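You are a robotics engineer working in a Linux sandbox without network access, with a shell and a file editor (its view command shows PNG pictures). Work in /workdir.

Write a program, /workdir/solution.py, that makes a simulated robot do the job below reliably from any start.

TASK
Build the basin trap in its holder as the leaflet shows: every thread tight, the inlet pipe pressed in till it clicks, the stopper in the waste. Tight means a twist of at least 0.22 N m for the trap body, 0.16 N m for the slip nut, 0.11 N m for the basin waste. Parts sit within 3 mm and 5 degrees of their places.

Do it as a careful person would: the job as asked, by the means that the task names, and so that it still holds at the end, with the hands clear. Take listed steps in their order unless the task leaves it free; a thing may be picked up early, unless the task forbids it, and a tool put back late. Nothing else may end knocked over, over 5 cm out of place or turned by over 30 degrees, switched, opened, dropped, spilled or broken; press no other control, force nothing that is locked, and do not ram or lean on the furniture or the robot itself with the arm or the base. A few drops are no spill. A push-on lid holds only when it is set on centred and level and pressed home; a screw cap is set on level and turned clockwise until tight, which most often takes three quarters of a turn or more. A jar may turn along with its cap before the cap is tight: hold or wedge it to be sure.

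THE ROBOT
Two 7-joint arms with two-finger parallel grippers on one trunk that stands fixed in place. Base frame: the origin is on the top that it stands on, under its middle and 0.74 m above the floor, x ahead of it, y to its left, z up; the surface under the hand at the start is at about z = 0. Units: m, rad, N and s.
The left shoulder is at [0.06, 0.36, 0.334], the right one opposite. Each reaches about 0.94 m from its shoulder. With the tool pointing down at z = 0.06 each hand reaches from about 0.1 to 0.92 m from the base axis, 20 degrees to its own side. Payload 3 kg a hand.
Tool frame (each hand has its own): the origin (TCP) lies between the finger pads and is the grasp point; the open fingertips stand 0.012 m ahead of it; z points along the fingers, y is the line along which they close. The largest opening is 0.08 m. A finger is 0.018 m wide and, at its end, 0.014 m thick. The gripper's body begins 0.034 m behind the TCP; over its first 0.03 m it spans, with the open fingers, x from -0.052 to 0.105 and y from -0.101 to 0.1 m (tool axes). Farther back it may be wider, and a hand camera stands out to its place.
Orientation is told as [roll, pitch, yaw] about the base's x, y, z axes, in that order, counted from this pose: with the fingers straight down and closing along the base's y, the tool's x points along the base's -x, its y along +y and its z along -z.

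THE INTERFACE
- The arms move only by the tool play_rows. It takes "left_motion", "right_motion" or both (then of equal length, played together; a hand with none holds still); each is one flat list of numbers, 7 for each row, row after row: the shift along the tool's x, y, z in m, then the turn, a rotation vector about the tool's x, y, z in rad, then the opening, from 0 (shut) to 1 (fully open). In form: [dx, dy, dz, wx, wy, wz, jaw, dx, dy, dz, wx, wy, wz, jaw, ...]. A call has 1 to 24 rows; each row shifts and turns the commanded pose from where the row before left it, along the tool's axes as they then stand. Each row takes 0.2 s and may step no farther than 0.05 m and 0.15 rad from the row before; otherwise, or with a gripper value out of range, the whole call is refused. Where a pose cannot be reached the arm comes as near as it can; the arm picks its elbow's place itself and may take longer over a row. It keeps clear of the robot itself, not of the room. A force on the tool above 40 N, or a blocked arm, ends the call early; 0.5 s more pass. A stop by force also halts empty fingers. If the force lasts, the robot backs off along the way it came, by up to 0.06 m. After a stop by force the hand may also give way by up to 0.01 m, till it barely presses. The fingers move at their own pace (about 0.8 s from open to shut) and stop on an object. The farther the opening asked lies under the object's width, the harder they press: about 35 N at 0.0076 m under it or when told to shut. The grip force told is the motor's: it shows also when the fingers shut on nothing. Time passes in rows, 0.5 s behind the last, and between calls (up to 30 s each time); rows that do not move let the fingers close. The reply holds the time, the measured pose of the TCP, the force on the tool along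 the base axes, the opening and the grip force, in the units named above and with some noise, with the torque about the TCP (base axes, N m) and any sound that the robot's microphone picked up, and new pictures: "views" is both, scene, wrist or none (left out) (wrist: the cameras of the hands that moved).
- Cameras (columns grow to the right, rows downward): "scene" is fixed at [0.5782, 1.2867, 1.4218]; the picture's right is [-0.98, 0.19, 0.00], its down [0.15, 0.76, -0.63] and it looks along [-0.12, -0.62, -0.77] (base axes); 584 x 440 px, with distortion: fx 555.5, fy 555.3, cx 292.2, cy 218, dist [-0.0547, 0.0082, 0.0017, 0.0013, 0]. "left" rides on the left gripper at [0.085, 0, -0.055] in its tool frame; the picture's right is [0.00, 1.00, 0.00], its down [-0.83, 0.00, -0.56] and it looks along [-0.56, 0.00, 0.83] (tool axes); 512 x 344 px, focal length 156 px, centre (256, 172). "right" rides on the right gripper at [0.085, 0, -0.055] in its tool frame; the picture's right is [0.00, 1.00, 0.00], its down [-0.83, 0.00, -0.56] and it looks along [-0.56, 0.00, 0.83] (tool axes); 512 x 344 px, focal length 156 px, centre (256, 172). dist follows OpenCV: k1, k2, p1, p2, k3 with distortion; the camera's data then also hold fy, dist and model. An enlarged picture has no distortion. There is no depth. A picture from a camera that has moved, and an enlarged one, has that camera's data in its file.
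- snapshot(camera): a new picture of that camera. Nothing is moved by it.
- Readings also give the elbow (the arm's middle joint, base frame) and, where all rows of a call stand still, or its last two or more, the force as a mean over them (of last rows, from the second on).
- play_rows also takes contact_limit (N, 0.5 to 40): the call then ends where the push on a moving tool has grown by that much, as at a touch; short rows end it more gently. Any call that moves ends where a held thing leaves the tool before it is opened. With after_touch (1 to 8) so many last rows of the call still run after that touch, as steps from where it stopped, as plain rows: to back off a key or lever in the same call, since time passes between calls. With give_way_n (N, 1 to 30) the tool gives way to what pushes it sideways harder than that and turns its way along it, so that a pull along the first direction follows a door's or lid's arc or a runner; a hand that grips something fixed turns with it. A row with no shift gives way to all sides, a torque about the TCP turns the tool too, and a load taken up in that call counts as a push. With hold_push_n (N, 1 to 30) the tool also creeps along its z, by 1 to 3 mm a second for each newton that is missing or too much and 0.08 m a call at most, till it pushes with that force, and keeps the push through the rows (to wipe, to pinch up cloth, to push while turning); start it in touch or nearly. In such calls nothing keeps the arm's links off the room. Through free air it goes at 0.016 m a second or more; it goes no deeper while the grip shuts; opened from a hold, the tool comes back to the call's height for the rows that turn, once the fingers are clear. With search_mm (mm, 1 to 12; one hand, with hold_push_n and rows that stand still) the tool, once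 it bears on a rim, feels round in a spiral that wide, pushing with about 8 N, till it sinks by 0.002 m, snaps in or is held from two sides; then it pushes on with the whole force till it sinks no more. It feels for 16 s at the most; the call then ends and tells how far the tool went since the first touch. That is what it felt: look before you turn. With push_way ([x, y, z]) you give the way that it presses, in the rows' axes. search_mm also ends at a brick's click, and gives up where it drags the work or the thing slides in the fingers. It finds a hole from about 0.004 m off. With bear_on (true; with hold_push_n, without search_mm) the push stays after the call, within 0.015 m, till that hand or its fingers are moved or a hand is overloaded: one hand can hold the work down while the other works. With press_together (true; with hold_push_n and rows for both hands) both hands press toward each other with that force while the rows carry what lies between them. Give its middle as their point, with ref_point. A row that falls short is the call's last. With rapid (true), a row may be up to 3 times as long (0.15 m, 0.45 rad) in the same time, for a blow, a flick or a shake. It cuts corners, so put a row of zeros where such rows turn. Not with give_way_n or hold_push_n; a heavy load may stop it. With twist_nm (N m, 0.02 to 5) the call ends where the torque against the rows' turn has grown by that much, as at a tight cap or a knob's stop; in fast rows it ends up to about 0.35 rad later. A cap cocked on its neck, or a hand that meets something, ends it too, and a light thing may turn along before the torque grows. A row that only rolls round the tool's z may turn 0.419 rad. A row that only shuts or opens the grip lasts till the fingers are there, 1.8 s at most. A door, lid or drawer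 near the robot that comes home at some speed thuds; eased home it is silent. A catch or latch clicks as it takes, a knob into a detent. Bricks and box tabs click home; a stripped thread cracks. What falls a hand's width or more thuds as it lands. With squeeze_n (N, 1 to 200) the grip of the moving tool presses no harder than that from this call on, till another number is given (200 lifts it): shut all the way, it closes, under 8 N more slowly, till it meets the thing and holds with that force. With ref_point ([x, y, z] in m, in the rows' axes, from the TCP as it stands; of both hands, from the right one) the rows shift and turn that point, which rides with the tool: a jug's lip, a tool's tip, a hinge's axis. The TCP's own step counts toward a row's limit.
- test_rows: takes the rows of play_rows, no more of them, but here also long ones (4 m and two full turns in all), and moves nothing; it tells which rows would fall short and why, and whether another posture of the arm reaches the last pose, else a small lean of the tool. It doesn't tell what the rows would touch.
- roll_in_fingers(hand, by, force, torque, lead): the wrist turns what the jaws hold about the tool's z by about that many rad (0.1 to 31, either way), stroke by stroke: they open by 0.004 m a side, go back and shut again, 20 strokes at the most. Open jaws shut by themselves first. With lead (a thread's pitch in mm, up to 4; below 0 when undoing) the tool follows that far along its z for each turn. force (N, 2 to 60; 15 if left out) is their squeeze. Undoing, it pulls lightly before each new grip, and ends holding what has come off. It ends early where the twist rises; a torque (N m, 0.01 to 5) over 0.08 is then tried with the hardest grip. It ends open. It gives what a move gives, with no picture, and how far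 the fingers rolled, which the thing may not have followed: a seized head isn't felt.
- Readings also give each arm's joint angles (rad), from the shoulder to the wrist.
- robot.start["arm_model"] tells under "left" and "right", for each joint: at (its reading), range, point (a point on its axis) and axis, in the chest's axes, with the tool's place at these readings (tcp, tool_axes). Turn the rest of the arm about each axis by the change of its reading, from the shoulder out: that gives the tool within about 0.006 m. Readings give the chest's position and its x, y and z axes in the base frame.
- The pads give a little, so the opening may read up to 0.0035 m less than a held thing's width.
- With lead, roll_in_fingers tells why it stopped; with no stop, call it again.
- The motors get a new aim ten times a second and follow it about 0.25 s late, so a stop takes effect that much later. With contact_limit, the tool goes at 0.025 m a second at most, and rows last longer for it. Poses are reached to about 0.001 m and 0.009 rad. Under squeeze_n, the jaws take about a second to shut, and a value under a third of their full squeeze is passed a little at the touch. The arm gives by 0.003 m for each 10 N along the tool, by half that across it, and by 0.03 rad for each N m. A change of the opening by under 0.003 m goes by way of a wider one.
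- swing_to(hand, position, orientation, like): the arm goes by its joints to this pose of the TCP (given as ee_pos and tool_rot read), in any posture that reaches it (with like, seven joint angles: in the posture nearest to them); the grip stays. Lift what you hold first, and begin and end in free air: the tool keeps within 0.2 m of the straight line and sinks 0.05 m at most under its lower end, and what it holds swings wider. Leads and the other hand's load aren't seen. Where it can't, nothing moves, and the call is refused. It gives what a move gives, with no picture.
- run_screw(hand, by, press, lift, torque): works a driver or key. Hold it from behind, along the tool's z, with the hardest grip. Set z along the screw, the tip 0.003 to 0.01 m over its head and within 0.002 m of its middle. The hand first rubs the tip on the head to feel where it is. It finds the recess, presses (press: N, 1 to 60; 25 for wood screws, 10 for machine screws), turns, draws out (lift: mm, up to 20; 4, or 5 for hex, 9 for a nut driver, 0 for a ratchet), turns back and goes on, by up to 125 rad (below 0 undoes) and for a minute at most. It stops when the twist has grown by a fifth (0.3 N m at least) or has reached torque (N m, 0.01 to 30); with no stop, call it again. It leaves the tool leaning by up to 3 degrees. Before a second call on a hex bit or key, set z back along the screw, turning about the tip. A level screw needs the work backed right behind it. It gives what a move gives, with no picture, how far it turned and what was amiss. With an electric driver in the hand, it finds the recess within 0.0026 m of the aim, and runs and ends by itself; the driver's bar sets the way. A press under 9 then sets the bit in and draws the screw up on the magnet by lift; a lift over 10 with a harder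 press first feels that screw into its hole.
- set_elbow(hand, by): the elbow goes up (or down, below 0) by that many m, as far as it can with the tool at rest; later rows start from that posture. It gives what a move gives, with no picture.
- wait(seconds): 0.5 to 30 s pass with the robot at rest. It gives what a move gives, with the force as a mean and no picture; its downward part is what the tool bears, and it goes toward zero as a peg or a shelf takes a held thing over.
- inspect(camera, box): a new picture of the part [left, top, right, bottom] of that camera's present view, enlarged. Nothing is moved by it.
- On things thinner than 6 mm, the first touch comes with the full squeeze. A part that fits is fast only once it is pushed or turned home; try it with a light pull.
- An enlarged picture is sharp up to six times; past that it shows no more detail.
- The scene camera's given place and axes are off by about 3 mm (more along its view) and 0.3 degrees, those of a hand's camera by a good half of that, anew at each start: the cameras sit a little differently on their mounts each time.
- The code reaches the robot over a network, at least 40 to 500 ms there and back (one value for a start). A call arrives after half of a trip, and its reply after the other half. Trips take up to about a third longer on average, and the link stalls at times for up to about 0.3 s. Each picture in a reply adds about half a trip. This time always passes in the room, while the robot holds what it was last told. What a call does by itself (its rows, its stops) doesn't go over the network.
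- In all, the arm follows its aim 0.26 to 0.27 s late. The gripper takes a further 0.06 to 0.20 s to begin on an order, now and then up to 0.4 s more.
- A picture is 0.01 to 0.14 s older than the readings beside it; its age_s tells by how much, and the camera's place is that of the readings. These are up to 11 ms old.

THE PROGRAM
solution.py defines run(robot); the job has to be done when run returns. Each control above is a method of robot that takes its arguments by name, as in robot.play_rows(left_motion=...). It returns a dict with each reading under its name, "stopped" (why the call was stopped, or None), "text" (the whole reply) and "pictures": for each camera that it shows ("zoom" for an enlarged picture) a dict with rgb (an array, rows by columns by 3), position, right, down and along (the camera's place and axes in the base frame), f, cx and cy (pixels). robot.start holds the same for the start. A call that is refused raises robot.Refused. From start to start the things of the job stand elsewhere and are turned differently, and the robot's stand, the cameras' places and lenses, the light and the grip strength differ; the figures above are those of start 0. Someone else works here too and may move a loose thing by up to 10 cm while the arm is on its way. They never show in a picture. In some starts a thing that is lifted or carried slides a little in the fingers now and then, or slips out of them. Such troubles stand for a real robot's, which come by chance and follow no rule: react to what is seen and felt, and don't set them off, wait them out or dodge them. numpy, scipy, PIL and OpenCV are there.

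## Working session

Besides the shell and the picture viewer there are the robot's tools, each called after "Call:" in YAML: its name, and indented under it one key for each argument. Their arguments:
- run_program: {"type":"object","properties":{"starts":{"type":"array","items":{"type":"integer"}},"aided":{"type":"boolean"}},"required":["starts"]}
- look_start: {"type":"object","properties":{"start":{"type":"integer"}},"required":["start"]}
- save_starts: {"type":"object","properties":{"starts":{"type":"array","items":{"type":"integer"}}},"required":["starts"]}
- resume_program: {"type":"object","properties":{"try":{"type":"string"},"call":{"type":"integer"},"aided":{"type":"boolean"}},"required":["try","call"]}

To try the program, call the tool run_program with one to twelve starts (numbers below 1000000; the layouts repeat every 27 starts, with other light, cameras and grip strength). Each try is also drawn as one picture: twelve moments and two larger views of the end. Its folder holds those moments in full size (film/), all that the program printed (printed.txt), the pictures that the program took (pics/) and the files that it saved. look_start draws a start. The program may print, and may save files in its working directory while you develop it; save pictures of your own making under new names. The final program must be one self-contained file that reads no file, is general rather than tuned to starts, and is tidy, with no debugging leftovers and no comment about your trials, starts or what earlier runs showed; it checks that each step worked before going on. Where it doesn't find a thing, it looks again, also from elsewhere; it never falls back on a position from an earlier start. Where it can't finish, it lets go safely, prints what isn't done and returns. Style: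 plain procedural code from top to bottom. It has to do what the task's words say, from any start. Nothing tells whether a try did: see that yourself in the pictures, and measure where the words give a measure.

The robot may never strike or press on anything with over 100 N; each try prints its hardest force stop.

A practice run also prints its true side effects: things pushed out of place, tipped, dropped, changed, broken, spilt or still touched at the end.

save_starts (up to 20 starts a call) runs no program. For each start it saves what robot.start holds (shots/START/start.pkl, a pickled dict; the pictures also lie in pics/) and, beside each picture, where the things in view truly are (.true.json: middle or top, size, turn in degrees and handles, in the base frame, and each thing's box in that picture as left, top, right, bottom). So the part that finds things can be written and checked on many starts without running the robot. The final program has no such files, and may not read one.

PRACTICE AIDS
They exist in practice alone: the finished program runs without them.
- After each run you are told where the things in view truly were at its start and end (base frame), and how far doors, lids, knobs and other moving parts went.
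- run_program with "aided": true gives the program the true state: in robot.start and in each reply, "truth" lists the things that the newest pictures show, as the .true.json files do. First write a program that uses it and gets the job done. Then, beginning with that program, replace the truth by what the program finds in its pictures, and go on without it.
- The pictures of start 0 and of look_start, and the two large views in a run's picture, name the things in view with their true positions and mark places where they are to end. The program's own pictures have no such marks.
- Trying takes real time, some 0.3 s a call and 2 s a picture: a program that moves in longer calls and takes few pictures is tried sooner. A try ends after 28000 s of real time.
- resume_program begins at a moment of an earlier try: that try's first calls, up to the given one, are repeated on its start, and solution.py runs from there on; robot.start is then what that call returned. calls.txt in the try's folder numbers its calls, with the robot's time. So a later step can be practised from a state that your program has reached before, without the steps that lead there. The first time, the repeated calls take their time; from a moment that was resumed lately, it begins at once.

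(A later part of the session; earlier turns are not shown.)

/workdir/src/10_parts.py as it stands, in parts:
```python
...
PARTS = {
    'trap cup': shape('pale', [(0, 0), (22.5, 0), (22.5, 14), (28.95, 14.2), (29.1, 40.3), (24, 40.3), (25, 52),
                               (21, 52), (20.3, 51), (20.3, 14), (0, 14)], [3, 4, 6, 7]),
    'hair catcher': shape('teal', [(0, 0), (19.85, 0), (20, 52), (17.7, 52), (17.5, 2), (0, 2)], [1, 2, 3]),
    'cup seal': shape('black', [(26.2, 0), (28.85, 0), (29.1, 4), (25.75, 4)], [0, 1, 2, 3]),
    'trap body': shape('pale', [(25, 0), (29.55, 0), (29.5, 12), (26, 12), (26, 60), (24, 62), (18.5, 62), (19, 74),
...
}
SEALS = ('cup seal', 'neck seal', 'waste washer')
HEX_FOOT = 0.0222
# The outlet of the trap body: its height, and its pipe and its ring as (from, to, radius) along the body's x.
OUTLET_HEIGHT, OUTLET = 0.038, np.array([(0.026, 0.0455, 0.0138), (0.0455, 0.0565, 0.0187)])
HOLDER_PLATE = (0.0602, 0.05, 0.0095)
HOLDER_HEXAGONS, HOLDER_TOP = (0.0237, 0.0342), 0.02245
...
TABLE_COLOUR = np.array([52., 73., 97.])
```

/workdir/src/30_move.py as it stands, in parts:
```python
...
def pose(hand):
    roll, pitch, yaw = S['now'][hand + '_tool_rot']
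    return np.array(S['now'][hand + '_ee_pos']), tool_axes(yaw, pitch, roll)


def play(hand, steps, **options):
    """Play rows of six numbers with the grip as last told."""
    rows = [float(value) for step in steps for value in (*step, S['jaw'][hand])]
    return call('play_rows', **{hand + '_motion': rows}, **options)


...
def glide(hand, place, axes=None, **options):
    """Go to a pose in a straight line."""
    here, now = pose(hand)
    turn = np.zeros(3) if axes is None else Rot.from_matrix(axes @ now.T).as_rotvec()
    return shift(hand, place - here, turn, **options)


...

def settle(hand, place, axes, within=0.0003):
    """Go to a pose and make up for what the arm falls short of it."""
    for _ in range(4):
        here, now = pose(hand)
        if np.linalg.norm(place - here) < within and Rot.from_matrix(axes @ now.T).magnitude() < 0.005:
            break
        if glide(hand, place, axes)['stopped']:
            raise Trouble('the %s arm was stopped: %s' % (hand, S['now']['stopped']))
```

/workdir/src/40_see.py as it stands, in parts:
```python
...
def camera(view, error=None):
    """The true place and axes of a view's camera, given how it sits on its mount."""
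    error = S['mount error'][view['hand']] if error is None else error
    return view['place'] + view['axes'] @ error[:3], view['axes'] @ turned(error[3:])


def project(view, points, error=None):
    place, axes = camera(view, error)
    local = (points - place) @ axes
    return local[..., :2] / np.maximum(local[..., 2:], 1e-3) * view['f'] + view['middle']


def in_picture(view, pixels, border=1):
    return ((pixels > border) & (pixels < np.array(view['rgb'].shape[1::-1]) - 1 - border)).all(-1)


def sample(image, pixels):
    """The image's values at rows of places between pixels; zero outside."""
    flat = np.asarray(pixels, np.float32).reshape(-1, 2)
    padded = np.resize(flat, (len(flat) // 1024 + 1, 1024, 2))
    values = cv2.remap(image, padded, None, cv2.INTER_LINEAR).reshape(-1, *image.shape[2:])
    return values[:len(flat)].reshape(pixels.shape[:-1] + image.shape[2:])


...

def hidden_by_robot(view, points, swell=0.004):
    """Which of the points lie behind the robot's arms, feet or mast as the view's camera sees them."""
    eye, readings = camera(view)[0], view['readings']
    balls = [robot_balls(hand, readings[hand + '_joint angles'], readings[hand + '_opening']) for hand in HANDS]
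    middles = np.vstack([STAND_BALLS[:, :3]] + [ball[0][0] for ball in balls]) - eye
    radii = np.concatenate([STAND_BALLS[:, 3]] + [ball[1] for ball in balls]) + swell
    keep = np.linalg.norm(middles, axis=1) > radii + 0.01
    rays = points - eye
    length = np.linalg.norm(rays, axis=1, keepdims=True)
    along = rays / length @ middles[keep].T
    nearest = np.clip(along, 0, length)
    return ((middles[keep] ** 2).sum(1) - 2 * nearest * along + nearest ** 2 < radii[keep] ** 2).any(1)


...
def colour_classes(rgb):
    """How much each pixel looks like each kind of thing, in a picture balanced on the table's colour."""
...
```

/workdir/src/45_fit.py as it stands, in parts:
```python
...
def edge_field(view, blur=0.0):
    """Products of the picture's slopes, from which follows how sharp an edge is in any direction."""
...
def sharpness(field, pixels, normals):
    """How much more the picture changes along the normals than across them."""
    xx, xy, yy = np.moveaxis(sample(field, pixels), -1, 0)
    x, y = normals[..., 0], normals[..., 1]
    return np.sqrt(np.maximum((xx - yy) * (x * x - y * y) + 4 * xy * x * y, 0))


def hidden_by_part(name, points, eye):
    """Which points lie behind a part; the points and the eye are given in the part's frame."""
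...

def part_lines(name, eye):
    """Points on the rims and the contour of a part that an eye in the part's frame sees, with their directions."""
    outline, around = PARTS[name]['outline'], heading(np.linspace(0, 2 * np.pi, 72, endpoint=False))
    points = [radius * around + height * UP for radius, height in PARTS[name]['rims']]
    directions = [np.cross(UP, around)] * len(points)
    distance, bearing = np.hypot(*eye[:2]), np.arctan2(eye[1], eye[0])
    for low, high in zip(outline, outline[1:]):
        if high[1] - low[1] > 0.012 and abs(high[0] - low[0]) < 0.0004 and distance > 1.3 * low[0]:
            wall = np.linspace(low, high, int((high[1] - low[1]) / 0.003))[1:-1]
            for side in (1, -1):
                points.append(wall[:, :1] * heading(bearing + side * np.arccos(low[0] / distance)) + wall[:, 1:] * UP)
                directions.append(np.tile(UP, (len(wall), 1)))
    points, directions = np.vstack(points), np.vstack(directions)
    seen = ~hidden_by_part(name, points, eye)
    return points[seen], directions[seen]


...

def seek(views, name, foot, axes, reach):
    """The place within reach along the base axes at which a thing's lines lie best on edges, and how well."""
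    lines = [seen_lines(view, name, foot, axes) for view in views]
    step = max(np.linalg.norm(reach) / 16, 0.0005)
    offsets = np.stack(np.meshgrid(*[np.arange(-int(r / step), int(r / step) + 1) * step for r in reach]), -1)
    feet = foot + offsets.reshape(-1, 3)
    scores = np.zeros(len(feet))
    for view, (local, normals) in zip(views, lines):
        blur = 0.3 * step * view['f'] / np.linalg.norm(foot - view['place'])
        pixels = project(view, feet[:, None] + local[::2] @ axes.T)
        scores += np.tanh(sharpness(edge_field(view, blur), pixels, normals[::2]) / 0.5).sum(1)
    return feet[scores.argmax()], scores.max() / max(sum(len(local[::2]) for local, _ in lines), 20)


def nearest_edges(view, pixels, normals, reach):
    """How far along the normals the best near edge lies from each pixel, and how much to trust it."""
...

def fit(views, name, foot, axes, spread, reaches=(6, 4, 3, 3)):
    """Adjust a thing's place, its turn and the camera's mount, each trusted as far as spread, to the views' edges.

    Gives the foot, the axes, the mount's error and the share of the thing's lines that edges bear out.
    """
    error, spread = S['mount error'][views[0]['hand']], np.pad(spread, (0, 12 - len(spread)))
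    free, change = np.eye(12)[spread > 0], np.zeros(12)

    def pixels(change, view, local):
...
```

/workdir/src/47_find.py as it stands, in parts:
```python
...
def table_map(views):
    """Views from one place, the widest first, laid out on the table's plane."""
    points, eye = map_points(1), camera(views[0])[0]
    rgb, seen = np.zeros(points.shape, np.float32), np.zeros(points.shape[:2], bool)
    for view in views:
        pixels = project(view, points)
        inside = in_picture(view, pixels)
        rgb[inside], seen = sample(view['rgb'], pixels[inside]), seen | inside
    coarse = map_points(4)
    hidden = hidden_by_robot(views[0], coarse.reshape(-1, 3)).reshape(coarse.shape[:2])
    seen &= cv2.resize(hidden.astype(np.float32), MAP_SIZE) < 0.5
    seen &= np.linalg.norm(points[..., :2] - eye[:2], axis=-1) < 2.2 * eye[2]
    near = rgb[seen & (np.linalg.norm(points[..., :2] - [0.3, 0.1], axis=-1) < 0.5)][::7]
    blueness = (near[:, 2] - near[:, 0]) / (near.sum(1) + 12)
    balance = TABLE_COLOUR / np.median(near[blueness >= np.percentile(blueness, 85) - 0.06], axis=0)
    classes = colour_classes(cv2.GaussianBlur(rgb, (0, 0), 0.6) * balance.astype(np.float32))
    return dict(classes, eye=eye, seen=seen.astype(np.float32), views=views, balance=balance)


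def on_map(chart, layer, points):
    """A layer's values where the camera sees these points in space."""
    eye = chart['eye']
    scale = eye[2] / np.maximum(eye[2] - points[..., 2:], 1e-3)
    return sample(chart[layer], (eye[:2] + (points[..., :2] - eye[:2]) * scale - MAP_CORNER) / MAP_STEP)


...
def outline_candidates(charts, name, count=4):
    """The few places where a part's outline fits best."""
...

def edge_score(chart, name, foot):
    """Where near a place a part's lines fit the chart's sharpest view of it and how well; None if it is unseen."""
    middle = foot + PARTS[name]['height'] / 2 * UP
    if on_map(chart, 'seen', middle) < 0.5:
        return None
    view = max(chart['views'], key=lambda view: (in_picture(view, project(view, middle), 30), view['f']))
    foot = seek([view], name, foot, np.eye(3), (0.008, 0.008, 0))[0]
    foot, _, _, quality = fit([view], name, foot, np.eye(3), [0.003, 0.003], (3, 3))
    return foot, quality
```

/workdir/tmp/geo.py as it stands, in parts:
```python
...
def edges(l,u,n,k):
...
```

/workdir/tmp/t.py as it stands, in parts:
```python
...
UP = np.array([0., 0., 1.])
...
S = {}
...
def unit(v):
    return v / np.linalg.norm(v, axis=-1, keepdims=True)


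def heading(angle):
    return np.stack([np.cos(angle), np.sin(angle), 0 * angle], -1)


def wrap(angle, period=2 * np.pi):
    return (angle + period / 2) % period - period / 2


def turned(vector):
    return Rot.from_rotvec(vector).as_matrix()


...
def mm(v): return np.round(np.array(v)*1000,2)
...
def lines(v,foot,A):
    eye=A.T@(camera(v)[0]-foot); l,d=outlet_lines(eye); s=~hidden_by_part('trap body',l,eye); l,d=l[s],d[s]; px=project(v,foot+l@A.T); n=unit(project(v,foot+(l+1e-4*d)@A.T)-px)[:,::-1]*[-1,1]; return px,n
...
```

View /workdir/tmp/a.png

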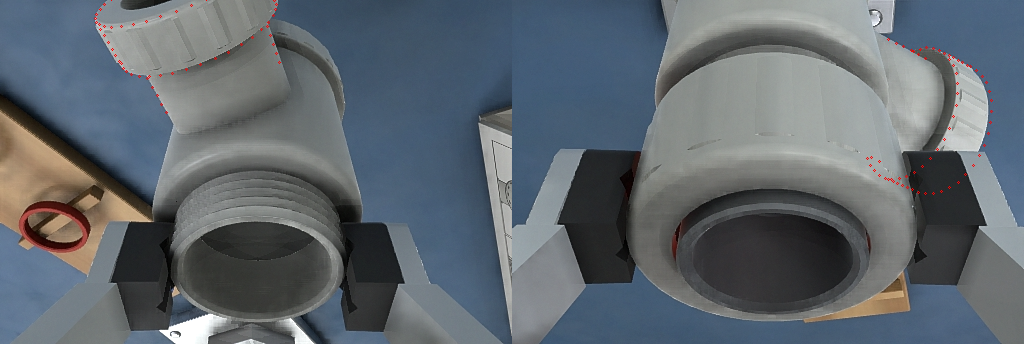

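```bash
cd /workdir; cp -r src tmp/src_old; python3 - <<'EOF'
s=open('src/10_parts.py').read()
s=s.replace("0.038, np.array([(0.026, 0.0455, 0.0138), (0.0455, 0.0565, 0.0187)])","0.0373, np.array([(0.026, 0.0442, 0.0157), (0.0442, 0.056, 0.0194)])")
s=s.replace("SEALS = ('cup seal', 'neck seal', 'waste washer')\n","SEALS = ('cup seal', 'neck seal', 'waste washer')\nSOFT_SEALS, SQUASHED = SEALS[:2], 0.465\n")
s+='''THREAD_PITCH, TURN_TO_TIGHT = 2.4, np.radians(730)


def step(guide, grip, width, squeeze, seat, run=0.0, twist=0.0):
    """A step of the leaflet; lengths are given in mm.

    The part goes into or over its guide. It is gripped at a height over its foot, where the fingers read the width.
    Its foot ends at the seat's height; a threaded part is set on higher by its run and turned to the twist (N m).
    """
    return dict(guide=guide, grip=grip / 1000, width=width / 1000, squeeze=squeeze, seat=seat / 1000,
                rest=(seat + run) / 1000, twist=twist)


STEPS = {
    'trap cup': step('holder', 36, 56.5, 30, 10),
    'hair catcher': step('trap cup', 52, 39.1, 20, 23.9),
    'cup seal': step('trap cup', 10.5, 26.6, 10, 50),
    'trap body': step('trap cup', 76, 39, 30, 54, run=4.8, twist=0.31),
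    'dip pipe': step('trap body', 106, 31.5, 25, 39.6),
    'neck seal': step('dip pipe', 10.5, 18.2, 10, 131.6),
    'slip nut': step('dip pipe', 17, 49.4, 25, 118.1, run=6.3, twist=0.23),
    'inlet pipe': step('dip pipe', 44, 49.4, 30, 134.6),
    'waste washer': step('inlet pipe', 11, 40, 10, 169.5),
    'basin waste': step('inlet pipe', 40, 57.1, 30, 173.5, run=5.3, twist=0.16),
    'waste stopper': step('basin waste', 27, 13.5, 25, 203.5),
}
'''
open('src/10_parts.py','w').write(s)

s=open('src/45_fit.py').read()
a=s.index('def part_lines('); b=s.index('def seek(')
s=s[:a]+'''def hex_lines(eye):
    """Points on the lower edges of the cup's hex foot that face the eye, with their directions."""
    outward = np.repeat(heading(np.arange(6) * np.pi / 3), 12, 0)
    along = np.cross(UP, outward)
    points = HEX_FOOT * (outward + np.tile(np.linspace(-0.5, 0.5, 12), 6)[:, None] * along)
    facing = ((eye - points) * outward).sum(1) > 0
    return points[facing], along[facing]


def round_lines(name, eye):
    """Points on the rims and the contour of a turned part, with their directions."""
    outline, around = PARTS[name]['outline'], heading(np.linspace(0, 2 * np.pi, 72, endpoint=False))
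    points = [radius * around + height * UP for radius, height in PARTS[name]['rims']]
    directions = [np.cross(UP, around)] * len(points)
    distance, bearing = np.hypot(*eye[:2]), np.arctan2(eye[1], eye[0])
    for low, high in zip(outline, outline[1:]):
        if high[1] - low[1] > 0.012 and abs(high[0] - low[0]) < 0.0004 and distance > 1.3 * low[0]:
            wall = np.linspace(low, high, int((high[1] - low[1]) / 0.003))[1:-1]
            for side in (1, -1):
                points.append(wall[:, :1] * heading(bearing + side * np.arccos(low[0] / distance)) + wall[:, 1:] * UP)
                directions.append(np.tile(UP, (len(wall), 1)))
    return np.vstack(points), np.vstack(directions)


def holder_lines():
    """Points on the upper edges of the holder's socket and plate, with their directions."""
    corners = heading(np.radians(np.arange(30, 391, 60))) / np.cos(np.pi / 6)
    rings = [corners * apothem + HOLDER_TOP * UP for apothem in HOLDER_HEXAGONS]
    rings.append(np.array([(1, 1, 1), (-1, 1, 1), (-1, -1, 1), (1, -1, 1), (1, 1, 1)]) * HOLDER_PLATE)
    sides = [(a, b) for ring in rings for a, b in zip(ring, ring[1:])]
    return (np.vstack([np.linspace(a, b, 16)[1:-1] for a, b in sides]),
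            np.vstack([np.tile(unit(b - a), (14, 1)) for a, b in sides]))


def hidden_by_others(name, points, eye):
    """Which points of a thing lie behind the other parts near it."""
    hidden = np.zeros(len(points), bool)
    for other, thing in S['things'].items():
        if other != name and len(points) and np.linalg.norm(thing['foot'][:2] - points[0, :2]) < 0.12:
            inward = np.linalg.inv(thing['axes']).T
            hidden |= hidden_by_part(other, (points - thing['foot']) @ inward, (eye - thing['foot']) @ inward)
    return hidden


def seen_lines(view, name, foot, axes, lines=None):
    """The points of a thing's lines that nothing hides in a view, in its own frame, and their normals there."""
    eye = camera(view)[0]
    if name == 'holder':
        local, directions = holder_lines()
    else:
        own_eye = np.linalg.solve(axes, eye - foot)
        local, directions = lines(own_eye) if lines else round_lines(name, own_eye)
        seen = ~hidden_by_part(name, local, own_eye)
        local, directions = local[seen], directions[seen]
    points = foot + local @ axes.T
    pixels = project(view, points)
    seen = in_picture(view, pixels, 3) & ~hidden_by_robot(view, points, 0.0) & ~hidden_by_others(name, points, eye)
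    along = unit(project(view, points + 1e-4 * directions @ axes.T) - pixels + 1e-9)
    return local[seen], (along[:, ::-1] * [-1, 1])[seen]


'''+s[b:]
a=s.index('def fit(')
s=s[:a]+'''def fit(views, name, foot, axes, spread, reaches=(6, 4, 3, 3), about=None):
    """Adjust a thing's pose to the views' edges.

    Spread tells how far to trust, in this order: its place and its turn (in the frame given as about, else at its
    foot along the base axes), its width, and the place and the turn of the camera on its mount.
    Gives the foot, the axes, the mount's error and the share of the thing's lines that edges bear out.
    """
    error, spread = S['mount error'][views[0]['hand']], np.pad(spread, (0, 13 - len(spread)))
    free, change = np.eye(13)[spread > 0], np.zeros(13)
    origin, frame = about or (foot, np.eye(3))

    def posed(change):
        turn = turned(frame @ change[3:6])
        return origin + frame @ change[:3] + turn @ (foot - origin), turn @ axes

    def pixels(change, view, local):
        place, turn = posed(change)
        return project(view, place + (local + change[6] * local * [1, 1, 0]) @ turn.T, error + change[7:])

    for reach in reaches:
        slopes, offsets, trust = [], [], []
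        for view in views:
            local, normals = seen_lines(view, name, *posed(change))
            here = pixels(change, view, local)
            offset, weight = nearest_edges(view, here, normals, reach)
            slopes.append([((pixels(change + 1e-6 * one, view, local) - here) * normals).sum(1) / 1e-6 for one in free])
            offsets.append(offset)
            trust.append(weight)
        slopes, offsets, trust = np.hstack(slopes).T, np.hstack(offsets), np.hstack(trust)
        move, stiffness = np.zeros(len(free)), (free @ spread) ** -2.0
        for _ in range(6):
            weight = trust / (1 + ((offsets - slopes @ move) / (reach / 4)) ** 2) / 9
            move = np.linalg.solve(slopes.T @ (slopes * weight[:, None]) + np.diag(stiffness),
                                   slopes.T @ (weight * offsets) - stiffness * (free @ change))
        change = change + move @ free
    borne_out = (np.sqrt(trust) * (np.abs(offsets - slopes @ move) < 1.5)).sum() / max(len(trust), 40)
    return *posed(change), error + change[7:], borne_out


def best_turn(views, name, lines, reach):
    """Turn a part about its own axis, within reach, to where the lines lie best on edges; gives how well they do."""
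    thing, scores = S['things'][name], []
    turns = np.arange(-reach, reach, np.radians(1 if reach < 1 else 3))
    fields = [edge_field(view, 1.5) for view in views]
    for turn in turns:
        axes, total, count = thing['axes'] @ turned(turn * UP), 0, 15
        for view, field in zip(views, fields):
            local, normals = seen_lines(view, name, thing['foot'], axes, lines)
            total += np.tanh(sharpness(field, project(view, thing['foot'] + local @ axes.T), normals) / 0.5).sum()
            count += len(local)
        scores.append(total / count)
    offsets = wrap(turns - turns[np.argmax(scores)], 2 * reach)
    weight = np.maximum(np.array(scores) - 0.8 * max(scores), 1e-9) * (np.abs(offsets) < 0.15)
    thing['axes'] = thing['axes'] @ turned((turns[np.argmax(scores)] + weight @ offsets / weight.sum()) * UP)
    return max(scores)


def ring_match(view, name, likeness, foot, axes):
    """How much of a ring in this pose has its colour in the view."""
    outline, around = PARTS[name]['outline'], heading(np.linspace(0, 2 * np.pi, 30, endpoint=False))
    inset = outline.mean(0) + 0.6 * (outline - outline.mean(0))
    points = foot + np.vstack([radius * around + height * UP for radius, height in inset]) @ axes.T
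    points = points[~hidden_by_others(name, points, camera(view)[0])]
    return sample(likeness, project(view, points)).sum() / max(len(points), 20)

'''
open('src/45_fit.py','w').write(s)

s=open('src/40_see.py').read()
s=s.replace("""    values = cv2.remap(""","""    values = cv2.remap(""")
s=s.replace('''def hidden_by_robot(''','''def cage(name, foot, axes, margin):
    """Points that enclose a part with a margin."""
    around = heading(np.linspace(0, 2 * np.pi, 12, endpoint=False)) * (PARTS[name]['radius'] + margin)
    return foot + np.vstack([around, around + PARTS[name]['height'] * UP]) @ axes.T


def hidden_by_robot(''')
open('src/40_see.py','w').write(s)

s=open('src/47_find.py').read()
s=s.replace("""    near = rgb[seen & (np.linalg.norm(points[..., :2] - [0.3, 0.1], axis=-1) < 0.5)][::7]
    blueness = (near[:, 2] - near[:, 0]) / (near.sum(1) + 12)
    balance = TABLE_COLOUR / np.median(near[blueness >= np.percentile(blueness, 85) - 0.06], axis=0)
    classes = colour_classes(cv2.GaussianBlur(rgb, (0, 0), 0.6) * balance.astype(np.float32))
    return dict(classes, eye=eye, seen=seen.astype(np.float32), views=views, balance=balance)
""","""    near = rgb[seen & (np.linalg.norm(points[..., :2] - [0.3, 0.1], axis=-1) < 0.5)][::7]
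    blueness = (near[:, 2] - near[:, 0]) / (near.sum(1) + 12)
    table = np.median(near[blueness >= np.percentile(blueness, 85) - 0.06], axis=0)
    balance = S['balance'].setdefault(views[0]['hand'], np.float32(TABLE_COLOUR / table))
    return dict(colour_classes(cv2.GaussianBlur(rgb, (0, 0), 0.6) * balance), eye=eye, seen=np.float32(seen),
                views=views)
""")
a=s.index('def edge_score(')
s=s[:a]+'''def sharpest_views(charts, point):
    """Of each chart that sees a point, the view that shows it best."""
    return [max(chart['views'], key=lambda view: (in_picture(view, project(view, point), 30), view['f']))
            for chart in charts if on_map(chart, 'seen', point) > 0.5]


def find_parts(charts, names):
    """Give each of these parts the free place at which its outline and its edges fit best, if there is one."""
    found = []
    for name in names:
        for foot, score in outline_candidates(charts, name):
            views, fits = sharpest_views(charts, foot + PARTS[name]['height'] / 2 * UP), []
            for view in views:
                near = seek([view], name, foot, np.eye(3), (0.008, 0.008, 0))[0]
                fits.append(fit([view], name, near, np.eye(3), [0.003, 0.003], (3, 3)))
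            if fits:
                found.append((score + np.mean([one[3] for one in fits]), name, max(fits, key=lambda one: one[3])[0],
                              views))
    for score, name, foot, views in sorted(found, key=lambda one: -one[0]):
        taken = any(np.linalg.norm(thing['foot'][:2] - foot[:2]) < 0.03 for thing in S['things'].values())
        if score > 1.0 and name not in S['things'] and not taken:
            S['things'][name] = dict(foot=foot, axes=np.eye(3))
            if name == 'trap body':
                best_turn(views, name, outlet_lines, np.pi)

'''
open('src/47_find.py','w').write(s)

s=open('src/30_move.py').read()
a=s.index('def settle(')
s=s[:a].rstrip('\n')+'''


def approach(hand, place, axes, way=UP):
    """Come up to a pose from the side that way points to, in stages and stopping at a touch; tells if it got there."""
    for distance in (0.02, 0.007, 0):
        if (pose(hand)[0] - place) @ way > distance + 0.003 or distance == 0:
            if glide(hand, place + distance * way, axes, contact_limit=6)['stopped']:
                return False
    return True


def settle(hand, place, within):
    """Bob over a place till the arm, which lands a little differently each time, stands that near to it."""
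    for _ in range(10):
        here, axes = pose(hand)
        if np.linalg.norm((place - here)[:2]) < within and abs(place[2] - here[2]) < 0.001:
            break
        play(hand, [[*(axes.T @ offset), 0, 0, 0] for offset in (0.002 * UP, 0.6 * (place - here) - 0.002 * UP)])


def push_down(hand, force, rows=6, **options):
    """Let the tool creep down till it pushes with a force."""
    way = -pose(hand)[1][2]
    if way[2] < 0.999:
        options['push_way'] = way.tolist()
    return play(hand, np.zeros((rows, 6)), hold_push_n=force, **options)

'''
open('src/30_move.py','w').write(s)
EOF
sed -n '/^def obstacles/,/^def trap_top/p' src/50_plan.py | head -5
```

```text
def obstacles():
    """Upright cylinders that stand for the things on the table: name, then x, y, radius and top."""
    found = []
    if S['holder'] is not None:
        found += [('holder', (*S['holder'][:2], 0.078, 0.012)), ('holder', (*S['holder'][:2], 0.04, HOLDER_TOP))]
```

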